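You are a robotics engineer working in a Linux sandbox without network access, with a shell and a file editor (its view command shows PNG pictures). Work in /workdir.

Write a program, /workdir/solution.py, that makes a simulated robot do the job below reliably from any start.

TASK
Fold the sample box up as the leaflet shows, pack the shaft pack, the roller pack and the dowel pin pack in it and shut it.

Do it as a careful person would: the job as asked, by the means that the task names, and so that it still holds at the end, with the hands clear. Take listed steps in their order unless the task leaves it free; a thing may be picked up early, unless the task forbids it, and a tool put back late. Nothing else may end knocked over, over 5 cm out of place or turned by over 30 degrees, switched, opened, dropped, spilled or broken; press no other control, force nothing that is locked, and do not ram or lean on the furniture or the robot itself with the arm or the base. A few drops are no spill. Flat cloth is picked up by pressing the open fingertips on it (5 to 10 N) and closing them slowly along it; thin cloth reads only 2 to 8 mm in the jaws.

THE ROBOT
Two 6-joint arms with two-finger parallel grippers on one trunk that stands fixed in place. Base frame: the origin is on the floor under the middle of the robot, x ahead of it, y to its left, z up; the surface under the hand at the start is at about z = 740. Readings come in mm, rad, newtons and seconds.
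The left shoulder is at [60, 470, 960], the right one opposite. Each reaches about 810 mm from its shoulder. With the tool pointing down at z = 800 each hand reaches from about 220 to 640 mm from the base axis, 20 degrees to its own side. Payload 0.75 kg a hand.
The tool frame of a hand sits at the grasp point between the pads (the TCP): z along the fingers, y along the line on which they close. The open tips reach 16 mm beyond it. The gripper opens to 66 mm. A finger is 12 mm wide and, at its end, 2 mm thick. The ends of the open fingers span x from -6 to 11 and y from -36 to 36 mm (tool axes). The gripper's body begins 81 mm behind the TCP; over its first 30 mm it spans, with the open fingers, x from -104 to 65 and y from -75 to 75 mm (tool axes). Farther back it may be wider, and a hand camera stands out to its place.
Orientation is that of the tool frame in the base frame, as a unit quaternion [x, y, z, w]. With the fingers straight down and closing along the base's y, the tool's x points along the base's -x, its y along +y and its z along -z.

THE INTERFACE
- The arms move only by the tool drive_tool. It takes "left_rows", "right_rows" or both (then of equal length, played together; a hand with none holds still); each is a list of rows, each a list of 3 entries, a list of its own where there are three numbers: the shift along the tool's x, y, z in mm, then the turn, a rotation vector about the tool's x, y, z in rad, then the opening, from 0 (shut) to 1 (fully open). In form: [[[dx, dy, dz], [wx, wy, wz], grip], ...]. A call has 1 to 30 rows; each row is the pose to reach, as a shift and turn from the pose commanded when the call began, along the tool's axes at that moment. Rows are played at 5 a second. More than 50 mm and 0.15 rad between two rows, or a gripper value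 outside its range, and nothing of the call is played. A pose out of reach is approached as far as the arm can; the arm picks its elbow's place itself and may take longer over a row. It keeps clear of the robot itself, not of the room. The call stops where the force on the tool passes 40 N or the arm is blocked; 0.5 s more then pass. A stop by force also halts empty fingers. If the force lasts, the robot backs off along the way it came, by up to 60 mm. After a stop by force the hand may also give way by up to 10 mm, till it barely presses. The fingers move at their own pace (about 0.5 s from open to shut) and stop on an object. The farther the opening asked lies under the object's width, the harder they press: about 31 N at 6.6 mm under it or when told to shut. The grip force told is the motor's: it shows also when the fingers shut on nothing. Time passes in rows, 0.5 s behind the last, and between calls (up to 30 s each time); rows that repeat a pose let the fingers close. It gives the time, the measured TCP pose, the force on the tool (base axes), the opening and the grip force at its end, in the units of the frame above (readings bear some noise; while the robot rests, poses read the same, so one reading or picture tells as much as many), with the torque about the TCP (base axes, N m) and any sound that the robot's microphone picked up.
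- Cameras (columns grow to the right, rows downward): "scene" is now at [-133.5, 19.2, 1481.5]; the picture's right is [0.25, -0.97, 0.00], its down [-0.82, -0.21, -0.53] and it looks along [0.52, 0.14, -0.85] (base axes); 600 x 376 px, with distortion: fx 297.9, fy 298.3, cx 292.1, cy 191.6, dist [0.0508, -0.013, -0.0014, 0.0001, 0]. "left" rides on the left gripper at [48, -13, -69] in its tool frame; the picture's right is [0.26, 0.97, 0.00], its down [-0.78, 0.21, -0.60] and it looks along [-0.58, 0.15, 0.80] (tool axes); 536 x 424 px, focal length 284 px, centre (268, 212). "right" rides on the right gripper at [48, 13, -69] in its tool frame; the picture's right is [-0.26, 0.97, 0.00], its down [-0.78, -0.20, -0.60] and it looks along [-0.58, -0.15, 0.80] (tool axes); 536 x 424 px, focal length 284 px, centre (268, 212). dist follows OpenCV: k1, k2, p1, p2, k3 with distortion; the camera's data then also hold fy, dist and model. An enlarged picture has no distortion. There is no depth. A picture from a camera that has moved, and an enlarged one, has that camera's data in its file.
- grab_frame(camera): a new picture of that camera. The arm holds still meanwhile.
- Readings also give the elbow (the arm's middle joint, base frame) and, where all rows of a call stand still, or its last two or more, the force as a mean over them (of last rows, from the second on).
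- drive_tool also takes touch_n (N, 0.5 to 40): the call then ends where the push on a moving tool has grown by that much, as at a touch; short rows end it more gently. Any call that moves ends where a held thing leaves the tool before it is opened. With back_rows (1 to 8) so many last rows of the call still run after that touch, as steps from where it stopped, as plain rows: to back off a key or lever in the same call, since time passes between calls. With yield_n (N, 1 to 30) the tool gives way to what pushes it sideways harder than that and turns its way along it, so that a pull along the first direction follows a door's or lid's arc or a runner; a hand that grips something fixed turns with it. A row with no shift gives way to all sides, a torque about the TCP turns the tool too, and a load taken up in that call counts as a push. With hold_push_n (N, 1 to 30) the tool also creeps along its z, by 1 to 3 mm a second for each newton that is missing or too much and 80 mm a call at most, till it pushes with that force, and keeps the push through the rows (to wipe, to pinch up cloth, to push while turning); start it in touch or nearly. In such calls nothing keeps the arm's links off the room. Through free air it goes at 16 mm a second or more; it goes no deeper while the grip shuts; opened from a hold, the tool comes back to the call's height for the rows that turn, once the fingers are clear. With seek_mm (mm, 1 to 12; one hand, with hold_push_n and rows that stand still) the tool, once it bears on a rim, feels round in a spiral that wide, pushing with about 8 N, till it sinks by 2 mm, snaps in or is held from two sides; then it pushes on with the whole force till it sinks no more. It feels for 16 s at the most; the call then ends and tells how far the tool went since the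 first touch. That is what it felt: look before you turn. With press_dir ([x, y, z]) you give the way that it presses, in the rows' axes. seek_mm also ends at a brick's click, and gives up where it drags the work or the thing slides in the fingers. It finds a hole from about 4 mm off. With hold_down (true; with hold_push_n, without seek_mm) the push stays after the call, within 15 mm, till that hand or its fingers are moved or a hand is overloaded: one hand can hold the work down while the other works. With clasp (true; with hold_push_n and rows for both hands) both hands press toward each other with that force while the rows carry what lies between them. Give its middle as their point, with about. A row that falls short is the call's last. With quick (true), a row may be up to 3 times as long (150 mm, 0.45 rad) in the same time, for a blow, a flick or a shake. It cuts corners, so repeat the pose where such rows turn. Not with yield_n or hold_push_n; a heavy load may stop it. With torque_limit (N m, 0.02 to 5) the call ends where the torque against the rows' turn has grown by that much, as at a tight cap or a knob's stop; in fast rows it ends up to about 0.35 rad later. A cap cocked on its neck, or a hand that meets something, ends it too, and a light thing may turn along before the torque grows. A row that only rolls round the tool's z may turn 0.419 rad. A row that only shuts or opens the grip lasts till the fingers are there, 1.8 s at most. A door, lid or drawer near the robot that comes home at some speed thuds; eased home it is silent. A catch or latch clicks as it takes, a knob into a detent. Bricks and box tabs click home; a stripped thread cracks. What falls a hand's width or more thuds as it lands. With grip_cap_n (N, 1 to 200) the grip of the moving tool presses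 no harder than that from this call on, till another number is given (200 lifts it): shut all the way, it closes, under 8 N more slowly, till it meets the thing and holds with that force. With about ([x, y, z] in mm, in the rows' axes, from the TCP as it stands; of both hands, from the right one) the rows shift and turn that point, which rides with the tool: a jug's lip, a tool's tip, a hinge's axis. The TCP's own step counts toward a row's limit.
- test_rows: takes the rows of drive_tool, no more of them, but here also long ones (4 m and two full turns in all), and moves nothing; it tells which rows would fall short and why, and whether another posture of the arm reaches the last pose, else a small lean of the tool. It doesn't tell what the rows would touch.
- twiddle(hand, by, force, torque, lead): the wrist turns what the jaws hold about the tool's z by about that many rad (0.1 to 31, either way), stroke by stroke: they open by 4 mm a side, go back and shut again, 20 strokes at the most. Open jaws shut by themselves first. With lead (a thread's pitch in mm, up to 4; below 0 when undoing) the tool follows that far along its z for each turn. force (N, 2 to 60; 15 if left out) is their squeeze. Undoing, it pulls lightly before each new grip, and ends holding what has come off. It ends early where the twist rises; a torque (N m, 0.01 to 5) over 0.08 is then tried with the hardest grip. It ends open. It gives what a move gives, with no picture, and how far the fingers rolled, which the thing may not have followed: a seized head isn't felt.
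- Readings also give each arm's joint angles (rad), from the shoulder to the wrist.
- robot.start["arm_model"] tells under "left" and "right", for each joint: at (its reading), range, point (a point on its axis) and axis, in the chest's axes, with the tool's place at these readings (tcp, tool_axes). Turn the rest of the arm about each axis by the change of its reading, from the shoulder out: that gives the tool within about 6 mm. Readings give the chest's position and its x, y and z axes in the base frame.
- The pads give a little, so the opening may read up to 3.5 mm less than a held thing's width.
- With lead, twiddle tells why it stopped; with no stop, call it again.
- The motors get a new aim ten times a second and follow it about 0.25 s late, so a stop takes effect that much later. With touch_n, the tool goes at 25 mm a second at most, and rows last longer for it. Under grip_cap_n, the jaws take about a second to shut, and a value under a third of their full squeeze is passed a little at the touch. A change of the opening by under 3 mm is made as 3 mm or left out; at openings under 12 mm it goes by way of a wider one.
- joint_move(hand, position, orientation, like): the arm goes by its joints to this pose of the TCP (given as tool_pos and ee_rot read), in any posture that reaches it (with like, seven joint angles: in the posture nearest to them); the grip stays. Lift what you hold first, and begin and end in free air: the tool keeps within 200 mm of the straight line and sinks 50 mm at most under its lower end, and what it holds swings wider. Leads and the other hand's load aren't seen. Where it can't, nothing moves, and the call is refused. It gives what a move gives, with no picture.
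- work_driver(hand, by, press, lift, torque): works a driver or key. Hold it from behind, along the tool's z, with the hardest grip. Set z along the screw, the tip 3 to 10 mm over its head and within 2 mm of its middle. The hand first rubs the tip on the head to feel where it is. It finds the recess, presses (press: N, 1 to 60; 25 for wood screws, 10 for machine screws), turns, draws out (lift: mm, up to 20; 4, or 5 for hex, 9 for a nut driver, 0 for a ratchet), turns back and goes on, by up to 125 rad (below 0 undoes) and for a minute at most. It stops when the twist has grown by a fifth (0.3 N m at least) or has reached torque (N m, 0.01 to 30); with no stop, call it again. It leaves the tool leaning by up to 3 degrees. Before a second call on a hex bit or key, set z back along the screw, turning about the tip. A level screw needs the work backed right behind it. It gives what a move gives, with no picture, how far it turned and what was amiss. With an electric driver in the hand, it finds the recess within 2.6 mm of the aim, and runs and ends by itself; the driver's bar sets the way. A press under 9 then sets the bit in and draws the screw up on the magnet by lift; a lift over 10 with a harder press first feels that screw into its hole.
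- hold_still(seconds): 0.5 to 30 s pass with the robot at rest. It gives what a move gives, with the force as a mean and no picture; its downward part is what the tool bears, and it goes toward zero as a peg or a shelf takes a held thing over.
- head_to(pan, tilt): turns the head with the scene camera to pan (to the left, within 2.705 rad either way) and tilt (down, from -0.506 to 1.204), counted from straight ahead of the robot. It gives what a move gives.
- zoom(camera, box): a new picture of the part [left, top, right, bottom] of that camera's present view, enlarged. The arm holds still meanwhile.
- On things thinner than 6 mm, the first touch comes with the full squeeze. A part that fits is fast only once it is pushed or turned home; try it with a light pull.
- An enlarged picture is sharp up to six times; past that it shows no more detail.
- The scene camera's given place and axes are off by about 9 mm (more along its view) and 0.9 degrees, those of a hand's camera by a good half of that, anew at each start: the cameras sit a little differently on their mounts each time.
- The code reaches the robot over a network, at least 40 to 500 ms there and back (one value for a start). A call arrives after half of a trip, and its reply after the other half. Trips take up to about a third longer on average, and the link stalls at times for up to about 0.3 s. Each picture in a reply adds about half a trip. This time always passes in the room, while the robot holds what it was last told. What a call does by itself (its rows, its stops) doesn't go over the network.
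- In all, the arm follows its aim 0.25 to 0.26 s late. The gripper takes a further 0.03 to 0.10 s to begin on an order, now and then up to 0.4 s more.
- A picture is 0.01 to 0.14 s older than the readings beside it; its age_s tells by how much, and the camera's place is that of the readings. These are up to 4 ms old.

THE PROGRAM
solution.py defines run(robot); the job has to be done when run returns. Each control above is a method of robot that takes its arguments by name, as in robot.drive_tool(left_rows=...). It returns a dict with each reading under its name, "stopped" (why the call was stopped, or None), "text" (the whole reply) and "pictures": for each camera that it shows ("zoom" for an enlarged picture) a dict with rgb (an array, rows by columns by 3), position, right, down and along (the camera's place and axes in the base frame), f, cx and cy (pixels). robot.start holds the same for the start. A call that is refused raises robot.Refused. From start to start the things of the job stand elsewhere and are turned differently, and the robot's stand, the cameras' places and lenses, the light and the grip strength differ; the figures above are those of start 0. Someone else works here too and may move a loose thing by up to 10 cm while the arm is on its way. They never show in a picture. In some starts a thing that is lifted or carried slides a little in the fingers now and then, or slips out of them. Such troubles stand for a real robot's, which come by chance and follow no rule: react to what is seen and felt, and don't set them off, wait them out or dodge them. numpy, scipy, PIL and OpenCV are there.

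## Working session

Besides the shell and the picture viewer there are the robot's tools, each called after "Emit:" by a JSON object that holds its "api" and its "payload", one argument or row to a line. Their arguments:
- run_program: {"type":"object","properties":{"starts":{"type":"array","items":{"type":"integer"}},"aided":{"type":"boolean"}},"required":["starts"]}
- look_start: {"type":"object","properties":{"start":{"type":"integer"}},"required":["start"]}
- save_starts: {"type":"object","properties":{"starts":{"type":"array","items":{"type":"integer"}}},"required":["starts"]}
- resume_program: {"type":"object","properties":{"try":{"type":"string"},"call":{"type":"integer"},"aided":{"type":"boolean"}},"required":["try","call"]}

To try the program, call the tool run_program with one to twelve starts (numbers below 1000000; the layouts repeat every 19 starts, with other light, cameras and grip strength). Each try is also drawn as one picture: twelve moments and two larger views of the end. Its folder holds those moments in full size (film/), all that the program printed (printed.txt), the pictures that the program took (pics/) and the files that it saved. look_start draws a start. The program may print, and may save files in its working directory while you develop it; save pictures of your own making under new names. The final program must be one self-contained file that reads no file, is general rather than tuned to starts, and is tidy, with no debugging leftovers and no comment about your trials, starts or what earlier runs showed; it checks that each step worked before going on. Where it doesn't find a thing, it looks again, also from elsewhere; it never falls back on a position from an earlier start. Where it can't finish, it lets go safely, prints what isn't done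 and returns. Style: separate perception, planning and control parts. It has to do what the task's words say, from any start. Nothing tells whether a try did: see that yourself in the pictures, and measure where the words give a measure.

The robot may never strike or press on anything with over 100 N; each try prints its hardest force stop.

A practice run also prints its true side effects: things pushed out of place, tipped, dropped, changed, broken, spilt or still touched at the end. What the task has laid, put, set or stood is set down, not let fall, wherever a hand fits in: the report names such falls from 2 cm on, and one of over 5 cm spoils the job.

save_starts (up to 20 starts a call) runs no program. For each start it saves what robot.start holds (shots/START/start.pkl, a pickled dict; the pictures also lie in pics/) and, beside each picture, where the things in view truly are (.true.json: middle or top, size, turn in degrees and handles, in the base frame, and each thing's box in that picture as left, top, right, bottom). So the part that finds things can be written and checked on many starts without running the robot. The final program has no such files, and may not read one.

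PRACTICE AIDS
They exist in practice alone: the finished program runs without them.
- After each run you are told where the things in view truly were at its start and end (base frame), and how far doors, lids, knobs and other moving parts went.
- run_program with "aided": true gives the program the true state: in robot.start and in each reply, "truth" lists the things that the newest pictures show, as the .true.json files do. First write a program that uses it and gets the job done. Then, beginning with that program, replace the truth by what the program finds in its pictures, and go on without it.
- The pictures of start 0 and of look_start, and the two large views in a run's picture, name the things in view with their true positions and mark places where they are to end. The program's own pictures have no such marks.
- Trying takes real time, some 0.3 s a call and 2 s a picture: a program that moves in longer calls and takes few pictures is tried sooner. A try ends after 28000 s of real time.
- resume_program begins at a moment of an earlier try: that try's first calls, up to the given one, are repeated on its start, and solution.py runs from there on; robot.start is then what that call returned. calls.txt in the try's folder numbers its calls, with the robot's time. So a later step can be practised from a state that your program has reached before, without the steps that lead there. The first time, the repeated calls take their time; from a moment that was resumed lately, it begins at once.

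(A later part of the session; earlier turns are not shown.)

```bash
cd /workdir && cat src/base.py src/model.py src/control.py
```

```text
import math
import re
import numpy as np
import cv2
from scipy.optimize import minimize
from scipy.spatial.transform import Rotation

TABLE = 740.0
TIP, OPEN = 16.0, 66.0
HANDS = ("left", "right")
UP = np.array([0.0, 0.0, 1.0])


def unit(v):
    v = np.asarray(v, float)
    return v / np.linalg.norm(v)


def pose(rotation=None, position=(0, 0, 0)):
    T = np.eye(4)
    if rotation is not None:
        T[:3, :3] = rotation
    T[:3, 3] = position
    return T


def inv(T):
    return pose(T[:3, :3].T, -T[:3, :3].T @ T[:3, 3])


def apply(T, points):
    return np.asarray(points, float) @ T[:3, :3].T + T[:3, 3]


def rot(vector):
    return cv2.Rodrigues(np.asarray(vector, float))[0]


def rotvec(R):
    return Rotation.from_matrix(R).as_rotvec()


def turn(axis, degrees, about=(0, 0, 0)):
    R = rot(unit(axis) * math.radians(degrees))
    about = np.asarray(about, float)
    return pose(R, about - R @ about)


def shift(*vector):
    return pose(None, np.ravel(vector))


def blend(A, B, t):
    R = A[:3, :3] @ rot(t * rotvec(A[:3, :3].T @ B[:3, :3]))
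    return pose(R, (1 - t) * A[:3, 3] + t * B[:3, 3])


def gap(A, B):
    return np.linalg.norm(A[:3, 3] - B[:3, 3]), np.linalg.norm(rotvec(A[:3, :3].T @ B[:3, :3]))


def heading(degrees):
    return np.array([math.cos(math.radians(degrees)), math.sin(math.radians(degrees)), 0.0])


def on_table(x, y, yaw):
    return pose(rot(UP * math.radians(yaw)), (x, y, TABLE))


def yaw_of(T):
    return math.degrees(math.atan2(T[1, 0], T[0, 0]))


def aim(azimuth, tilt, roll=0.0):
    """Tool axes: fingers lean by tilt from straight down toward azimuth; roll 0 has the camera underneath."""
    d = heading(azimuth)
    s, c = math.sin(math.radians(tilt)), math.cos(math.radians(tilt))
    z, x = d * s - UP * c, -d * c - UP * s
    return np.column_stack([x, np.cross(z, x), z]) @ rot([0, 0, math.radians(roll)])


def tool_at(point, R, tool_point=(0, 0, TIP)):
    return pose(R, np.asarray(point, float) - R @ np.asarray(tool_point, float))


SHOULDER = {"left": np.array([60.0, 470.0, 960.0]), "right": np.array([60.0, -470.0, 960.0])}
UPPER, FORE, WRIST, CRANK = 305.94, 300.0, 199.8, math.atan2(60, 300)
LIMITS = np.array([[-3.054, 3.054], [-1.815, 1.2217], [0.035, 3.106], [-3.054, 3.054], [-1.832, 2.199], [-3.054, 3.054]])
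SIDE = {"left": -1.0, "right": 1.0}
X_AXIS, Y_AXIS = np.array([1.0, 0.0, 0.0]), np.array([0.0, 1.0, 0.0])


def joints_for(hand, T):
    """Elbow-up joint angles for a tool pose, or None where the wrist is out of reach."""
    w = T[:3, 3] - WRIST * T[:3, 2] - SHOULDER[hand]
    r, d = math.hypot(w[0], w[1]), np.linalg.norm(w)
    if not 80 < d < UPPER + FORE - 0.5:
        return None
    waist = math.atan2(w[1], w[0])
    upper = math.atan2(r, w[2]) - math.acos((UPPER ** 2 + d * d - FORE ** 2) / (2 * UPPER * d))
    fore = math.atan2(r, w[2]) + math.acos((FORE ** 2 + d * d - UPPER ** 2) / (2 * FORE * d))
    M = (rot(UP * waist) @ rot(Y_AXIS * fore)).T @ T[:3, :3]
    pitch = math.acos(np.clip(M[2, 2], -1, 1))
    roll, twist = math.atan2(M[1, 2], M[0, 2]), math.atan2(M[2, 1], -M[2, 0])
    if abs(roll) > math.pi / 2 + 0.6:
        roll, pitch, twist = roll - math.copysign(math.pi, roll), -pitch, twist - math.copysign(math.pi, twist)
    s = SIDE[hand]
    return np.array([s * waist, upper - CRANK, fore - upper + CRANK, s * roll, pitch, s * twist])


def forward(hand, q):
    """The tool's pose, and a point and an axis for each joint."""
    s = SIDE[hand]
    R, p, points, axes = np.eye(3), SHOULDER[hand], [], []
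    links = ((0, 0, 0), (59.5, 0, 300.0), (0, 0, FORE), (0, 0, 0), (0, 0, 0), (0, 0, WRIST))
    for angle, axis, link in zip(q, (UP * s, Y_AXIS, Y_AXIS, UP * s, Y_AXIS, UP * s), links):
        points.append(p)
        axes.append(R @ axis)
        R = R @ rot(axis * angle)
        p = p + R @ link
    return pose(R, p), np.array(points), np.array(axes)


def levers(hand, q, tool_point):
    """Joint torques (N m) per newton along x, y and z at a point of the tool."""
    T, points, axes = forward(hand, q)
    return np.cross(axes, apply(T, tool_point) - points) / 1000


def margin(hand, T):
    """Smallest distance of any joint from its end (rad); negative where the pose can't be had."""
    q = joints_for(hand, T)
    if q is None:
        return -1.0
    return float(min((q - LIMITS[:, 0]).min(), (LIMITS[:, 1] - q).min(), q[2] - CRANK - 0.15))


def finger_corners(side, opening):
    rings = ((16, -5, 7, 0, 2), (-39, -23, 25, 4, 27), (-56, -30, 31, 6, 30), (-81, -24, 24, 6, 30))
    return np.array([(x, side * (opening / 2 + y), z) for z, x0, x1, y0, y1 in rings for x in (x0, x1) for y in (y0, y1)], float)


def cuboid(x0, x1, y0, y1, z0, z1):
    return np.array([(x, y, z) for x in (x0, x1) for y in (y0, y1) for z in (z0, z1)], float)


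HAND_BODY = [cuboid(-22, 22, -80, 80, -111, -81), cuboid(-30, 30, -28, 28, -215, -111), cuboid(-108, -25, -24, 24, -152, -92),
             cuboid(30, 66, -28, 28, -95, -55)]
TRUNK_PLATE = cuboid(-60, 142, -600, 600, 890, 915)


CARD = 3.0
HALF_U, HALF_V, WALL = 96.5, 81.5, 53.0


class Panel:
    """A flat piece of the blank: outline (u, v) with a flag for each cut edge, and its crease."""

    def __init__(self, parent, crease, axis, outline, cut, mirror=(1, 1)):
        m = np.array(mirror, float)
        self.parent, self.outline, self.cut = parent, np.array(outline, float) * m, cut
        self.crease = np.append(np.array(crease, float) * m, CARD / 2)
        self.axis = np.append(np.array(axis, float) * m[::-1], 0.0)
        edges = np.roll(self.outline, -1, 0) - self.outline
        normals = np.column_stack([edges[:, 1], -edges[:, 0]]) / np.linalg.norm(edges, axis=1)[:, None]
        self.normals = normals * np.sign(normals[0] @ (self.outline[0] - self.outline.mean(0)))
        self.offsets = (self.normals * self.outline).sum(1)
        self.corners = np.array([(u, v, z) for z in (0, CARD) for u, v in self.outline])


def strip(u0, u1, v0, v1):
    return [(-u0, v0), (u0, v0), (u1, v1), (-u1, v1)]


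def make_panels():
    """The box frame has u toward the right side and v toward the lid. Tray and back wall turn about their common crease."""
    panels = {
        "base": Panel(None, (0, 81.5), (-1, 0), strip(96.5, 96.5, -81.5, 81.5), "...."),
        "front": Panel("base", (0, -81.5), (-1, 0), strip(98, 98, -81.5, -134.5), ".c.c"),
        "top": Panel("front", (0, -134.5), (-1, 0), strip(93.5, 93.5, -134.5, -141.5), ".c.c"),
        "inner": Panel("top", (0, -141.5), (-1, 0), [(-93.4, -141.5), (93.4, -141.5), (91, -192), (71, -192), (35, -192),
                                                    (-35, -192), (-71, -192), (-91, -192)], ".cc.c.cc"),
        "back": Panel(None, (0, 81.5), (1, 0), strip(96.5, 96.5, 81.5, 134.5), ".c.c"),
        "lid": Panel("back", (0, 134.5), (1, 0), strip(92.3, 92.3, 134.5, 287.5), "...."),
        "flap": Panel("lid", (0, 287.5), (1, 0), strip(87, 75.5, 287.5, 332.5), ".ccc"),
    }
    ear = [(99.7, 78.5), (147.6, 78.5), (147.6, 119), (138, 138.2), (99.7, 138.2)]
    wing = [(92.3, 141.7), (100.7, 143), (109, 148.2), (119.2, 158.6), (137, 190.5), (137, 263.6), (92.3, 280.8)]
    for tag, s in (("R", 1), ("L", -1)):
        panels["side" + tag] = Panel("base", (96.5, 0), (0, -1), [(96.5, -78.5), (149.5, -78.5), (149.5, 78.5), (96.5, 78.5)], ".c..", (s, 1))
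        panels["earB" + tag] = Panel("side" + tag, (0, 78.5), (1, 0), ear, ".cccc", (s, 1))
        panels["earF" + tag] = Panel("side" + tag, (0, 78.5), (1, 0), ear, ".cccc", (s, -1))
        panels["wing" + tag] = Panel("lid", (92.3, 0), (0, -1), wing, "cccccc.", (s, 1))
        panels["tab" + tag] = Panel("inner", (0, -192), (-1, 0), [(35.6, -192), (70.6, -192), (69, -195), (37.2, -195)], "..c.", (s, 1))
    return panels


PANELS = make_panels()
CREASES = [name for name in PANELS if not name.startswith("tab")]
EARS = [name for name in PANELS if name.startswith("ear")]
SLOTS = [((s * 34.8, v), (s * 71.5, v), (0, n)) for s in (1, -1) for v, n in ((-72.5, -1), (-77.0, 1))] + \
        [((s * u, -73.7), (s * u, -75.8), (s * n, 0)) for s in (1, -1) for u, n in ((34.8, 1), (71.5, -1))]


def fold(angles):
    """Pose of every panel in the box frame for the given crease angles (degrees, 0 is flat)."""
    frames = {}
    for name, p in PANELS.items():
        T = np.eye(4) if p.parent is None else frames[p.parent]
        frames[name] = T @ turn(p.axis, angles[name], p.crease) if angles.get(name) else T
    return frames


def rim_samples(spacing=5.0):
    """Points along the cut edges: panel names, places (u, v), directions along the edge and outward normals."""
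    names, rows = [], []
    lines = [("base", np.array(a), np.array(b), np.array(n, float)) for a, b, n in SLOTS]
    for name, p in PANELS.items():
        lines += [(name, p.outline[i], p.outline[(i + 1) % len(p.outline)], p.normals[i]) for i, c in enumerate(p.cut) if c == "c"]
    for name, a, b, normal in lines:
        count = max(1, round(np.linalg.norm(b - a) / spacing))
        for t in (np.arange(count) + 0.5) / count:
            names.append(name)
            rows.append([a + t * (b - a), unit(b - a), normal])
    rows = np.pad(np.array(rows), ((0, 0), (0, 0), (0, 1)))
    return np.array(names), rows[:, 0], rows[:, 1], rows[:, 2]


RIM_PANEL, RIM_POINT, RIM_ALONG, RIM_OUT = rim_samples()
RIM_INDEX = np.array([list(PANELS).index(n) for n in RIM_PANEL])


def hidden_by_card(eye, points, owners, frames):
    hidden = np.zeros(len(points), bool)
    for name, p in PANELS.items():
        back = inv(frames[name])
        e, q = apply(back, eye), apply(back, points)
        for level in (0.2, CARD - 0.2):
            t = (level - e[2]) / np.where(np.abs(q[:, 2] - e[2]) < 1e-6, 1e-6, q[:, 2] - e[2])
            hit = e[:2] + t[:, None] * (q[:, :2] - e[:2])
            inside = (hit @ p.normals.T < p.offsets + 0.3).all(1)
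            hidden |= inside & (t > 0) & (t < 0.998) & (owners != name)
    return hidden


def card_distance(points, angles):
    """Distance of the nearest of these points (box frame) from the card."""
    least = np.inf
    for name, frame in fold(angles).items():
        p, q = PANELS[name], apply(inv(frame), points)
        beside, above = (q[:, :2] @ p.normals.T - p.offsets).max(1), np.abs(q[:, 2] - CARD / 2) - CARD / 2
        least = min(least, np.hypot(np.maximum(beside, 0), np.maximum(above, 0)).min())
    return least


class Stopped(Exception):
    """A move ended early: a force stop, or a pose out of reach."""


STIFFNESS = np.array([43.0, 265.0, 227.0, 120.0, 120.0, 10.4])


class Step:
    """A point of a path: the tool's pose, the opening (mm) and the force (N) it exerts at a tool point. None keeps what was."""

    def __init__(self, pose=None, width=None, force=None, at=None):
        self.pose, self.width, self.force, self.at = pose, width, force, at

    def after(self, before):
        return Step(*(b if a is None else a for a, b in zip(vars(self).values(), vars(before).values())))

    def toward(self, other, t):
        force, at = ((1 - t) * np.asarray(a, float) + t * np.asarray(b, float) for a, b in ((self.force, other.force), (self.at, other.at)))
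        return Step(blend(self.pose, other.pose, t), other.width, force, at)


def joints_near(hand, T, near):
    """Of the two wrist postures for a pose, the one nearer to the given joint angles."""
    q = joints_for(hand, T)
    if q is None:
        return None
    other = q * [1, 1, 1, 1, -1, 1] - np.array([0, 0, 0, 1, 0, 1]) * np.copysign(math.pi, q)
    return min((q, other), key=lambda c: np.abs(c - near)[3:].sum())


def lag(q, way):
    """How far the joints rest from their command, by friction and weight, after moving this way (-1 to 1 each)."""
    upper, fore = UPPER * math.sin(q[1] + CRANK), FORE * math.sin(q[1] + q[2])
    hand = WRIST * (math.sin(q[1] + q[2]) * math.cos(q[4]) + math.cos(q[1] + q[2]) * math.sin(q[4]) * math.cos(q[3]))
    rising = np.array([-0.07, 0.38, -0.15, -0.30, -0.22, -0.22])
    falling = np.array([0.13, 2.05 + 0.004 * (upper + fore - 500), 0.75 + 0.0035 * (fore + hand - 300), 0.05, 0.25, 0.25])
    return np.radians(rising * (1 + way) + falling * (1 - way)) / 2


class Arm:
    """What is known of one arm: its readings and its last command."""

    def __init__(self, hand):
        self.hand = hand
        self.way, self.trim = np.zeros(6), np.zeros(6)
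        self.q = self.read = self.width = self.force = self.command = self.step = self.wanted = self.driven = None

    def take(self, reply):
        h = self.hand
        self.q = np.delete(np.array(reply[h + "_joint angles"], float), 2)
        self.read = pose(forward(h, self.q)[0][:3, :3], reply[h + "_tool_pos"])
        self.width = reply[h + "_width"]
        self.force = np.array(reply.get(h + "_mean force", reply[h + "_ft_force"]))


class Control:
    """Moves the hands along true poses, making up for joint offsets, friction and the joints' give."""

    def __init__(self, robot, world):
        self.robot, self.world, self.carrying = robot, world, False
        self.arms = {h: Arm(h) for h in HANDS}
        self.take(robot.start)
        for hand in HANDS:
            self.restart(hand, OPEN)

    def take(self, reply):
        self.reply = reply
        for arm in self.arms.values():
            arm.take(reply)

    def restart(self, hand, width):
        """Takes the measured pose for the commanded one, as the robot does after a stop."""
        arm = self.arms[hand]
        arm.command, arm.wanted, arm.driven, arm.trim = arm.read.copy(), arm.q.copy(), arm.q.copy(), np.zeros(6)
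        arm.step = Step(self.tool(hand), width, np.zeros(3), (0, 0, TIP))

    def tool(self, hand):
        arm = self.arms[hand]
        return self.world.tool(hand, arm.q, arm.read)

    def goal(self, hand):
        return self.arms[hand].step.pose

    def miss(self, hand):
        """How far the fingertips are from where they should be."""
        return apply(self.tool(hand), (0, 0, TIP)) - apply(self.goal(hand), (0, 0, TIP))

    def readings_for(self, hand, T, near=None):
        q = joints_for(hand, T) if near is None else joints_near(hand, T, near)
        if q is None:
            raise Stopped(f"the {hand} hand can't reach {np.round(T[:3, 3])}")
        return q - self.world.joint_error(hand, q)

    def jump(self, hand, T):
        """Goes to a pose by the joints, through free air."""
        arm = self.arms[hand]
        q = self.readings_for(hand, T)
        way = np.clip((q - arm.q) / 0.01, -1, 1)
        C = forward(hand, q - lag(q, way))[0]
        self.take(self.robot.joint_move(hand=hand, position=C[:3, 3].tolist(), like=np.insert(q, 2, 0).tolist(),
                                        orientation=Rotation.from_matrix(C[:3, :3]).as_quat().tolist()))
        arm.command, arm.wanted, arm.driven, arm.way, arm.trim = C, q, q, way, np.zeros(6)
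        arm.step = Step(T, force=np.zeros(3)).after(arm.step)

    def go(self, hand, *path, **options):
        self.play({hand: path}, **options)

    def settle(self, hand, within=2.0, tries=3, level=False):
        """Adds to the command what the joints fall short by, until the fingertips are in place (level: at any height)."""
        arm = self.arms[hand]
        for _ in range(tries):
            miss = self.miss(hand) * (1, 1, not level)
            if np.linalg.norm(miss) < within:
                break
            error = self.readings_for(hand, shift(-miss) @ self.tool(hand) if level else self.goal(hand), arm.q) - arm.q
            sticky = np.array([False, True, True, False, False, False])
            beyond = error * arm.way < 0
            clear = np.abs(error) > np.radians(np.where(sticky & beyond, 0.25, 0.05))
            arm.trim = arm.trim + error * (clear & ~(sticky & beyond))
            arm.way = np.where(clear, np.sign(error), arm.way)
            self.go(hand, Step(), hold=1, trimmed=True)

    def play(self, paths, step=30.0, spin=0.11, hold=0, trimmed=False, wary=False, **options):
        """Plays paths (poses or Steps) for one hand or both; step and spin are the most that a row moves.

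        The joints' friction shows as force, so after a first force stop the rest is tried once more, slowly."""
        rows = self.rows(paths, step, spin, hold, trimmed)
        for first in range(0, len(next(iter(rows.values()))), 30):
            chunk = {h: r[first:first + 30] for h, r in rows.items()}
            arguments = {}
            for h, part in chunk.items():
                moves = [(inv(self.arms[h].command) @ row["command"], row["step"].width / OPEN) for row in part]
                arguments[h + "_rows"] = [[D[:3, 3].tolist(), rotvec(D[:3, :3]).tolist(), float(g)] for D, g in moves]
            self.take(self.robot.drive_tool(**arguments, **options))
            for h, part in chunk.items():
                vars(self.arms[h]).update(part[-1])
            trouble = self.reply["stopped"] or next((v for k, v in self.reply.items() if "out of reach" in k), None)
            if trouble:
                for h in chunk:
                    self.restart(h, self.arms[h].step.width)
                row, short = re.search(r"row (\d+)", trouble), re.search(r"short by ([\d.]+) mm", trouble)
                strained = "passed its limit" in trouble and not wary
                harmless = ("left the tool" in trouble and not self.carrying) or (short and float(short.group(1)) < 8)
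                if row is None or not (strained or harmless):
                    raise Stopped(trouble)
                done = first + int(row.group(1)) - strained
                rest = {h: [row["step"] for row in r[done:]] for h, r in rows.items()}
                if rest[h]:
                    return self.play(rest, min(step, 6.0) if strained else step, spin, wary=wary or strained, **options)
                for h, r in rows.items():
                    self.arms[h].step = r[-1]["step"]
                return

    def rows(self, paths, step, spin, hold, trimmed):
        now = {h: self.arms[h].step for h in paths}
        dense = {h: [] for h in paths}
        for i in range(max(len(p) for p in paths.values())):
            entries = {h: p[min(i, len(p) - 1)] for h, p in paths.items()}
            then = {h: (e if isinstance(e, Step) else Step(e)).after(now[h]) for h, e in entries.items()}
            sizes = [(*gap(now[h].pose, then[h].pose), np.linalg.norm(np.subtract(now[h].force, then[h].force))) for h in paths]
            count = max(1, math.ceil(np.max(np.array(sizes) / (step, spin, 5.0)) - 1e-6))
            for h in paths:
                dense[h] += [now[h].toward(then[h], k / count) for k in range(1, count + 1)]
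            now = then
        rows = {h: [] for h in paths}
        for h in paths:
            arm = self.arms[h]
            q, last, way = arm.wanted, arm.driven, arm.way
            for k, s in enumerate(dense[h] + dense[h][-1:] * hold):
                q = self.readings_for(h, s.pose, q)
                trim = arm.trim * (1.0 if trimmed else max(0.0, 1 - (k + 1) / min(3, len(dense[h]))))
                driven = q + levers(h, q, s.at) @ s.force / STIFFNESS
                way = np.clip(way + (driven - last) / math.radians(0.08), -1, 1)
                rows[h].append(dict(command=forward(h, driven + trim - lag(q, way))[0], step=s, wanted=q, driven=driven, way=way, trim=trim))
                last = driven
        for h in paths:
            commands = [self.arms[h].command] + [row["command"] for row in rows[h]]
            if (np.array([gap(a, b) for a, b in zip(commands, commands[1:])]) > (48.0, 0.147)).any():
                if spin < 0.02:
                    raise Stopped(f"the {h} wrist would have to swing round")
                return self.rows(paths, step * 0.75, spin * 0.75, hold, trimmed)
        return rows
```

```bash
cd /workdir && cat src/vision.py src/survey.py
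```

```text
class Camera:
    """A picture with its lens and its pose (camera frame: x right, y down, z along the view)."""

    def __init__(self, picture):
        self.rgb, self.hand, self.q = picture["rgb"], None, None
        axes = np.column_stack([picture["right"], picture["down"], picture["along"]])
        self.T = pose(Rotation.from_matrix(axes).as_matrix(), picture["position"])
        self.f = np.array([picture["f"], picture.get("fy", picture["f"])])
        self.c = np.array([picture["cx"], picture["cy"]])
        self.dist = picture.get("dist")
        self.size = np.array(self.rgb.shape[1::-1])
        self.smooth = cv2.GaussianBlur(self.rgb.astype(np.float32), (0, 0), 0.7)
        self.brown = self.smooth[..., 0] - self.smooth[..., 2]
        self.blocked = np.zeros(self.rgb.shape[:2], np.uint8)

    def pixels(self, q):
        """Pixels of points given in the camera frame."""
        n = q[..., :2] / np.maximum(q[..., 2:], 1.0)
        if self.dist is not None:
            k1, k2, p1, p2, k3 = self.dist
            x, y = n[..., 0], n[..., 1]
            r2 = np.minimum(x * x + y * y, 2.5)
            g = 1 + k1 * r2 + k2 * r2 ** 2 + k3 * r2 ** 3
            n = np.stack([x * g + 2 * p1 * x * y + p2 * (r2 + 2 * x * x), y * g + p1 * (r2 + 2 * y * y) + 2 * p2 * x * y], -1)
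        return n * self.f + self.c - 0.5

    def project(self, points, T=None):
        return self.pixels(apply(inv(self.T if T is None else T), points))

    def on_level(self, px, T, z):
        """The points at height z that these pixels show."""
        K = np.array([[self.f[0], 0, self.c[0] - 0.5], [0, self.f[1], self.c[1] - 0.5], [0, 0, 1]])
        n = cv2.undistortPoints(np.asarray(px, float)[:, None], K, None if self.dist is None else np.array(self.dist, float))[:, 0]
        rays = np.pad(n, ((0, 0), (0, 1)), constant_values=1) @ T[:3, :3].T
        return T[:3, 3] + rays * (z - T[2, 3]) / np.minimum(rays[:, 2:], -0.05)

    def balanced(self):
        """The picture without its colour cast."""
        few = self.smooth[::4, ::4]
        grey = few[(few.min(-1) > 0.8 * few.max(-1)) & (few.max(-1) > 45)]
        return self.smooth / np.median(grey / grey.mean(1, keepdims=True), 0) if len(grey) > 300 else self.smooth

    def outline(self, q):
        """The outline in the picture of a convex body, its corners given in the camera frame."""
        near = 8.0
        front, rear = q[q[:, 2] >= near], q[q[:, 2] < near]
        if not len(front):
            return np.full((3, 1, 2), -100, np.int32)
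        cuts = [a + (b - a) * (a[2] - near) / (a[2] - b[2]) for a in front for b in rear]
        return cv2.convexHull(np.clip(np.round(self.pixels(np.vstack([front] + cuts))), -2e4, 2e4).astype(np.int32))

    def block(self, q, grow):
        """Marks a convex body as hiding what lies behind it."""
        hull = self.outline(q)
        cv2.fillConvexPoly(self.blocked, hull, 1)
        cv2.polylines(self.blocked, [hull], True, 1, 2 * int(grow) + 1)

    def open_at(self, px):
        """Which of these pixels lie in the picture with nothing in the way."""
        return (px > 3).all(-1) & (px < self.size - 4).all(-1) & (sample(self.blocked, np.atleast_2d(px)[None])[0] == 0)


def sample(image, px):
    px = np.asarray(px, np.float32)
    return cv2.remap(image, px[..., 0], px[..., 1], cv2.INTER_LINEAR, borderMode=cv2.BORDER_REPLICATE)


def delta(x):
    return pose(rot(x[3:6]), x[:3])


def edge_strength(brown, px, normal, reach, width):
    """How much the card's colour ends at each offset along the normals: rows of values from 0 to 1."""
    offsets = np.arange(-reach - width, reach + width + 0.01, 0.5)
    along = normal[:, ::-1] * [1, -1]
    spots = px[:, None] + offsets[None, :, None] * normal[:, None]
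    profile = sum(sample(brown, spots + k * along[:, None]) for k in (-1.5, 0, 1.5)) / 3
    n = int(2 * width)
    total = np.cumsum(np.pad(profile, ((0, 0), (1, 0))), 1)
    means = (total[:, n:] - total[:, :-n]) / n
    inside, outside = means[:, :-n - 1], means[:, n + 1:]
    return offsets[n:-n], np.clip((inside - outside) / (np.abs(inside) + 14), 0, 1) * np.clip(inside / 18, 0, 1)


def card_colour(rgb):
    """1 where a pixel has the card's colour, -1 where it is grey."""
    return np.clip(((rgb[..., 0] - rgb[..., 2]) / (rgb.max(-1) + 8) - 0.2) * 10, -1, 1)


def silhouette(cam, T, frames):
    """The pixels that the card covers, seen by the camera at T in the box frame."""
    mask, to_camera = np.zeros_like(cam.blocked), inv(T)
    for name, frame in frames.items():
        cv2.fillConvexPoly(mask, cam.outline(apply(to_camera @ frame, PANELS[name].corners)), 1)
    return mask


def rim_contrast(cam, T, frames, panel):
    """Mean contrast across a panel's cut edges, where the camera would see them. It shows card against card as well."""
    own = RIM_PANEL == panel
    points = apply(frames[panel], RIM_POINT[own] + UP * CARD / 2)
    px = cam.project(points, T)
    along = cam.project(points + RIM_ALONG[own] @ frames[panel][:3, :3].T, T) - px
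    length = np.linalg.norm(along, axis=1, keepdims=True) + 1e-9
    scale = cam.f[0] / np.maximum(apply(inv(T), points)[:, 2:], 25)
    across = along[:, ::-1] * [1, -1] / length * scale
    profile = sample(cam.smooth[..., 0], px[:, None] + np.linspace(-3, 3, 13)[:, None] * across[:, None]) + 12
    weight = (length / scale)[:, 0] * cam.open_at(px) * ~hidden_by_card(T[:3, 3], points, RIM_PANEL[own], frames)
    return float(np.minimum(1 - profile.min(1) / profile.max(1), 0.35) @ weight / (weight.sum() + 2))


def visible_rim(cam, T, frames):
    """The rim samples that the camera (at T in the box frame) sees against the table: their indices and places on the flat blank."""
    F = np.array(list(frames.values()))[RIM_INDEX]
    eye = T[:3, 3]
    middle = np.einsum("nij,nj->ni", F[:, :3, :3], RIM_POINT + [0, 0, CARD / 2]) + F[:, :3, 3]
    view = eye - middle
    facing = (view * F[:, :3, 2]).sum(1) / np.linalg.norm(view, axis=1)
    flat = RIM_POINT + np.outer(facing > 0, [0, 0, CARD])
    points = np.einsum("nij,nj->ni", F[:, :3, :3], flat) + F[:, :3, 3]
    q = apply(inv(T), points)
    beyond = cam.project(points + 4 * np.einsum("nij,nj->ni", F[:, :3, :3], RIM_OUT), T)
    bare = (sample(silhouette(cam, T, frames), beyond[None])[0] == 0) | (RIM_PANEL == "base")
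    index = np.flatnonzero((np.abs(facing) > 0.12) & (q[:, 2] > 25) & cam.open_at(cam.pixels(q)) & bare)
    index = index[~hidden_by_card(eye, points[index], RIM_PANEL[index], frames)]
    return index, flat[index]


def rim_pixels(cam, T, frames, index, flat):
    F = np.array(list(frames.values()))[RIM_INDEX[index]]
    return cam.project(np.einsum("nij,nj->ni", F[:, :3, :3], flat) + F[:, :3, 3], T)


def fit_rim(cam, state, root, scales=(5, 3, 2, 1.3, 1.0, 1.0)):
    """Fits y (prior: zero, covariance root @ root.T) so that the model's rim meets the card's edges in the picture.

    state(y) gives the camera's pose in the box frame and the crease angles."""
    size = len(root)
    unit_steps = np.linalg.norm(root, axis=1) * 0.01
    z = np.zeros(size)
    for scale in (None,) + tuple(scales):
        y = root @ z
        T, angles = state(y)
        frames = fold(angles)
        index, flat = visible_rim(cam, T, frames)
        if len(index) < 8:
            return None
        px = rim_pixels(cam, T, frames, index, flat)
        along = rim_pixels(cam, T, frames, index, flat + RIM_ALONG[index]) - px
        out = rim_pixels(cam, T, frames, index, flat + RIM_OUT[index]) - px
        length = np.linalg.norm(along, axis=1, keepdims=True) + 1e-9
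        normal = along[:, ::-1] * [1, -1] / length
        normal *= np.sign((normal * out).sum(1, keepdims=True))
        share = np.minimum(length[:, 0] * 1.25, 1.0)
        columns = []
        for k, h in enumerate(unit_steps):
            moved, bent = state(y + np.eye(size)[k] * h)
            nudged = rim_pixels(cam, moved, frames if bent == angles else fold(bent), index, flat)
            columns.append(((nudged - px) * normal).sum(1) / h)
        J = np.column_stack(columns) @ root
        if scale is None:
            reach = int(np.clip(2.5 * np.percentile(np.linalg.norm(J, axis=1), 90), 12, 80))
            z = search_rim(J, share, *edge_strength(cam.brown, px, normal, reach, 2.5))
            continue
        offsets, strength = edge_strength(cam.brown, px, normal, math.ceil(3 * scale), 1.5 if scale < 3 else 2.5)
        step = np.zeros(size)
        for _ in range(5):
            p = strength ** 3 * np.exp(-0.5 * ((offsets - (J @ step)[:, None]) / scale) ** 2)
            mass = p.sum(1)
            target = (p * offsets).sum(1) / (mass + 1e-9)
            hit = share * mass / (mass + 0.02)
            H = J.T @ (J * hit[:, None]) / (2 * scale ** 2) + np.eye(size)
            step = np.linalg.solve(H, J.T @ (hit * target) / (2 * scale ** 2) - z)
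        z = z + step
    return dict(y=root @ z, cov=root @ np.linalg.inv(H) @ root.T, surprise=float(z @ z), score=hit.sum() / share.sum(), count=hit.sum())


def search_rim(J, share, offsets, strength):
    """Evolves random guesses (in units of the prior's spread) toward the best overall match."""
    size, rng = J.shape[1], np.random.default_rng(0)
    guesses = np.vstack([np.zeros(size), rng.normal(size=(1500, size))])
    rows = np.arange(len(J))
    for blur in (12, 8, 5, 3, 2):
        kernel = np.exp(-0.5 * (np.arange(-4 * blur, 4 * blur + 1) / (2.0 * blur)) ** 2)
        wide = np.pad(strength, ((0, 0), (4 * blur, 4 * blur)))
        field = np.max([wide[:, k:k + len(offsets)] * w for k, w in list(enumerate(kernel))[::max(1, blur // 3)]], 0)
        field[:, [0, -1]] = 0
        columns = np.clip(np.round((guesses @ J.T - offsets[0]) * 2).astype(int), 0, len(offsets) - 1)
        merit = np.minimum(field, 0.5)[rows, columns] @ share - 0.25 * (guesses ** 2).sum(1)
        best = guesses[np.argsort(-merit)[:40]]
        width = np.linalg.cholesky(np.linalg.inv(J.T @ J / len(J) / (0.7 * blur) ** 2 * size / 2 + 4 * np.eye(size)))
        guesses = np.vstack([best, best[rng.integers(0, 40, 900) * rng.integers(0, 41, 900) // 40] + rng.normal(size=(900, size)) @ width.T])
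    return best[0]


class World:
    """One Kalman filter over the box's pose, its creases, the arms' joint offsets and the cameras' mounts."""

    BOX, SCENE = slice(0, 6), slice(6, 12)
    ARM = {"left": slice(12, 25), "right": slice(25, 38)}
    FOLDS = slice(38, 38 + len(CREASES))

    def __init__(self):
        arm = [0.012, 0.012, 0.012, 0.035, 0.035, 0.045] + [4.0] * 3 + [0.007] * 3 + [0.004]
        spread = [300, 300, 0.1, 2e-4, 2e-4, 1.0] + [7, 7, 10, 0.012, 0.012, 0.012] + arm + arm + [0.05] * len(CREASES)
        self.x = np.zeros(len(spread))
        self.P = np.diag(np.square(spread))
        self.x[2] = TABLE
        self.packs, self.leaflet, self.table_end = {}, None, None

    def box(self, x=None):
        x = self.x if x is None else x
        return pose(rot(UP * x[5]) @ rot([x[3], x[4], 0]), x[:3])

    def angles(self, x=None):
        return dict(zip(CREASES, (self.x if x is None else x)[self.FOLDS].tolist()))

    def at(self, u, v, z=0.0):
        return apply(self.box(), (u, v, z))

    def floor(self, x, y):
        """Height of what lies flat at a place: the card, or else the table."""
        spot = apply(inv(self.box()), [(x, y, TABLE + CARD / 2)])
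        return TABLE + CARD * (card_distance(spot, self.angles()) < 1)

    def angle(self, crease):
        return self.angles()[crease]

    def sigma(self, crease):
        k = self.FOLDS.start + CREASES.index(crease)
        return math.sqrt(self.P[k, k])

    def reset(self, k, value, spread):
        self.x[k] = value
        self.P[k, :] = self.P[:, k] = 0
        self.P[k, k] = spread ** 2

    def expect(self, **creases):
        """Sets what is believed of creases that were moved: name=(degrees, spread)."""
        for name, (value, spread) in creases.items():
            self.reset(self.FOLDS.start + CREASES.index(name), value, spread)

    def place(self, T, mm, degrees):
        """Sets what is believed of the box's pose after it may have moved."""
        for k, value, spread in ((0, T[0, 3], mm), (1, T[1, 3], mm), (5, math.atan2(T[1, 0], T[0, 0]), math.radians(degrees))):
            self.reset(k, value, spread)

    def nudge(self, mm=2.0, degrees=1.0):
        self.place(self.box(), mm, degrees)

    def joint_error(self, hand, q, x=None):
        """What has to be added to the joint readings to get the true angles."""
        p = (self.x if x is None else x)[self.ARM[hand]]
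        error = p[:6].copy()
        error[1] += p[12] * (0.75 * math.sin(q[1] + CRANK) + 0.35 * math.sin(q[1] + q[2]) - 0.85)
        return error

    def tool(self, hand, q, read, x=None):
        """True tool pose from the joint angles and the tool pose that were read."""
        return forward(hand, q + self.joint_error(hand, q, x))[0] @ inv(forward(hand, q)[0]) @ read

    def camera(self, cam, x=None):
        x = self.x if x is None else x
        if cam.hand is None:
            return cam.T @ delta(x[self.SCENE])
        return self.tool(cam.hand, cam.q, cam.T, x) @ delta(x[self.ARM[cam.hand]][6:12])

    def likeliest(self, cam, crease, candidates, by_outline=False):
        """The candidate angle at which a panel's edges show best, or at which the whole box covers the card's colour best."""
        T, angles = inv(self.box()) @ self.camera(cam), self.angles()
        shapes = [fold({**angles, crease: a}) for a in candidates]
        if by_outline:
            card = card_colour(cam.balanced()) * (cam.blocked == 0)
            scores = [card[silhouette(cam, T, frames) > 0].sum() for frames in shapes]
        else:
            scores = [rim_contrast(cam, T, frames, crease) for frames in shapes]
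        return float(candidates[int(np.argmax(scores))])

    def see_box(self, cam):
        """Fits the box in a picture and takes the result in, if enough of the rim was found."""
        T0, angles = inv(self.box()) @ self.camera(cam), self.x[self.FOLDS].copy()
        free = np.flatnonzero(np.diag(self.P)[self.FOLDS] > 0.01)

        def observed(x):
            D = inv(T0) @ inv(self.box(x)) @ self.camera(cam, x)
            return np.r_[D[:3, 3], rotvec(D[:3, :3]), (x[self.FOLDS] - angles)[free]]

        def state(y):
            bent = angles.copy()
            bent[free] += y[6:]
            return T0 @ delta(y), dict(zip(CREASES, bent.tolist()))

        H = self.jacobian(observed)
        noise = [0.5] * 3 + [0.0015] * 3 if cam.hand else [0.3] * 3 + [0.0004] * 3
        S = H @ self.P @ H.T + np.diag(np.square(noise + [0.3] * len(free)))
        fit = fit_rim(cam, state, np.linalg.cholesky(S))
        if fit is None or fit["score"] < 0.5 or fit["count"] < 12:
            return None
        K = self.P @ H.T @ np.linalg.inv(S)
        self.x = self.x + K @ fit["y"]
        self.P = self.P - K @ (S - fit["cov"]) @ K.T
        self.P = (self.P + self.P.T) / 2
        return fit

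    def jacobian(self, function):
        base = function(self.x)
        return np.column_stack([(function(self.x + step) - base) / 1e-4 for step in np.eye(len(self.x)) * 1e-4])


class TopView:
    """A picture laid onto the table: rows run along x, columns along y."""

    PITCH, ORIGIN = 4.0, np.array([120.0, -640.0])

    def __init__(self, cam, T):
        self.eye = T[:3, 3]
        x, y = np.meshgrid(np.arange(self.ORIGIN[0], 880, self.PITCH), np.arange(self.ORIGIN[1], 800, self.PITCH), indexing="ij")
        px = cam.project(np.stack([x, y, np.full_like(x, TABLE)], -1), T)
        self.x, self.y = x, y
        self.seen = (px > 0).all(-1) & (px < cam.size - 1).all(-1) & (sample(cam.blocked, px) == 0)
        self.rgb = sample(cam.balanced(), px)
        self.value = self.rgb.max(-1)
        self.grey = self.rgb.min(-1) > 0.8 * self.value
        self.table_value = np.median(self.value[self.seen & self.grey & (x < 600) & (np.abs(y) < 400)])

    def shadow(self, points):
        """Where points hide the table from the camera."""
        return (self.eye + (points - self.eye) * (TABLE - self.eye[2]) / (points[:, 2:] - self.eye[2]))[:, :2]

    def find_box(self, angles, near, yaws):
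        """Slides the outline of the box, folded as given, over the card-coloured area. Gives its pose and a score up to 1."""
        card = card_colour(self.rgb) * self.seen
        frames, half, best = fold(angles), 96, (None, -1.0)
        for yaw in yaws:
            shape = np.zeros((2 * half + 1, 2 * half + 1), np.uint8)
            for name, panel in PANELS.items():
                spots = self.shadow(apply(on_table(*near, yaw) @ frames[name], panel.corners)) - near
                cv2.fillConvexPoly(shape, cv2.convexHull(np.round(spots[:, ::-1] / self.PITCH + half).astype(np.int32)), 1)
            ring = cv2.dilate(shape, np.ones((13, 13))) - shape
            score = cv2.filter2D(card.astype(np.float32), -1, shape / shape.sum() - ring / ring.sum(), borderType=cv2.BORDER_CONSTANT) / 2
            k = np.unravel_index(score.argmax(), score.shape)
            if score[k] > best[1]:
                best = on_table(self.x[k], self.y[k], yaw), float(score[k])
        return best

    def find_leaflet(self):
        """The ends of the foot of the big white sheet that stands behind the work, or None."""
        white = (self.seen & self.grey & (self.value > 1.45 * self.table_value)).astype(np.uint8)
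        white = cv2.morphologyEx(cv2.morphologyEx(white, cv2.MORPH_CLOSE, np.ones((3, 3))), cv2.MORPH_OPEN, np.ones((3, 3)))
        count, labels, stats, _ = cv2.connectedComponentsWithStats(white)
        big = [k for k in range(1, count) if stats[k, cv2.CC_STAT_WIDTH] * self.PITCH > 250]
        if not big:
            return None
        sheet = labels == max(big, key=lambda k: stats[k, cv2.CC_STAT_AREA])
        hull = cv2.convexHull(np.column_stack([self.x[sheet], self.y[sheet]]).astype(np.float32))
        hull = cv2.approxPolyDP(hull, 7, True)[:, 0].astype(float)
        edges = zip(hull, np.roll(hull, -1, 0))
        return np.array(max(edges, key=lambda e: (e[0][1] - e[1][1]) ** 3 / np.sum((e[0] - e[1]) ** 2)))

    def find_table_end(self):
        """The y at which the table ends on the right."""
        band = (self.x[:, 0] > 280) & (self.x[:, 0] < 700)
        plain = (self.grey & (self.value > 0.62 * self.table_value))[band].sum(0) / np.maximum(self.seen[band].sum(0), 1)
        y = self.y[0]
        off = (y < -200) & (plain < 0.35)
        return float(y[off].max()) if off.any() else float(y[0])


PACKS = {"shaft pack": (164.0, 24.0, 24.0), "roller pack": (86.0, 30.0, 28.0), "dowel pin pack": (70.0, 44.0, 20.0)}


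def pack_colour(name, rgb):
    """Which pixels have this pack's colour: the shaft's is blue, the rollers' yellow and the dowel pins' green."""
    r, g, b = np.moveaxis(rgb, -1, 0)
    if name == "shaft pack":
        return b - np.maximum(r, g) > 0.18 * b + 3
    if name == "roller pack":
        return (g - b > 0.36 * r + 3) & (r > g)
    return g - np.maximum(r, b) > 0.08 * g + 2


class Pack:
    """A pack as it lies: the pose of the middle of its underside (x along its length), and its length, width and height."""

    def __init__(self, pose, size, match=1.0, seen=1.0):
        self.pose, self.size, self.match, self.seen = pose, np.array(size), match, seen

    def corners(self):
        length, width, height = self.size
        return apply(self.pose, cuboid(-length / 2, length / 2, -width / 2, width / 2, 0, height))

    def distance(self, points):
        q = np.abs(apply(inv(self.pose), points) - UP * self.size[2] / 2) - self.size / 2
        return np.linalg.norm(np.maximum(q, 0), axis=-1) + np.minimum(q.max(-1), 0)


def find_pack(cam, T, name, floor):
    """Fits the pack's outline to the patches of its colour. floor(x, y) gives the height of what it would lie on."""
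    length, width, height = PACKS[name]
    colour = (pack_colour(name, cam.balanced()) & (cam.blocked == 0)).astype(np.uint8)
    colour = cv2.morphologyEx(colour, cv2.MORPH_OPEN, np.ones((2, 2)))
    count, labels = cv2.connectedComponents(cv2.dilate(colour, np.ones((9, 9))))
    found = []
    for k in 1 + np.argsort(-np.bincount((labels * colour).ravel(), minlength=count)[1:])[:4]:
        hull = cv2.convexHull(np.argwhere((labels == k) & (colour > 0))[:, ::-1].astype(np.int32))
        spots = cam.on_level(hull[:, 0], T, TABLE + height / 2)
        centre, sides, angle = cv2.minAreaRect(spots[:, :2].astype(np.float32))
        if not (150 < centre[0] < 800 and abs(centre[1]) < 700 and 0.4 * length < max(sides) < length + 70):
            continue
        patch = cv2.fillConvexPoly(np.zeros_like(colour), hull, 1)
        start = (*centre, angle + 90 * (sides[1] > sides[0]))
        for size, favour in (((length, width, height), 0.06), ((length, height, width), 0.0))[:1 + (width != height)]:
            pack = fit_pack(cam, T, patch, size, start, floor(*centre))
            found.append((pack.match * min(pack.seen + 0.3, 1) + favour, pack))
    best = max(found, key=lambda f: f[0], default=(0, None))[1]
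    return best if best and best.match > 0.6 else None


def fit_pack(cam, T, patch, size, start, level):
    x, y, w, h = cv2.boundingRect(patch)
    rim = max(w, h) // 2 + 10
    window = np.s_[y:y + h + 2 * rim, x:x + w + 2 * rim]
    weight = np.pad((2.0 * patch - 1) * (cam.blocked == 0), rim)[window].astype(np.float32)

    def lying(p):
        return Pack(pose(rot(UP * math.radians(p[2])), (p[0], p[1], level)), size)

    def outline(p):
        px = np.clip(cam.project(lying(p).corners(), T) - (x - rim, y - rim), -3000, 3000)
        return cv2.fillConvexPoly(np.zeros(weight.shape, np.uint8), cv2.convexHull((px * 16).astype(np.int32)), 255, cv2.LINE_AA, 4)

    def cost(p):
        return -float(outline(p).ravel() @ weight.ravel())

    tries = [minimize(cost, p, method="Nelder-Mead", options=dict(initial_simplex=np.vstack([p, p + np.diag([6.0, 6.0, 10.0])]), xatol=0.2, fatol=1e9))
             for p in (np.add(start, (0, 0, a)) for a in (0, -25, 25))]
    best = min(tries, key=lambda t: t.fun).x
    pack, inside = lying(best), outline(best) > 127
    pack.match = (inside & (weight > 0)).sum() / ((inside & (weight < 0)) | (weight > 0)).sum()
    pack.seen = (inside & (weight != 0)).sum() / max(inside.sum(), 1)
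    return pack
```

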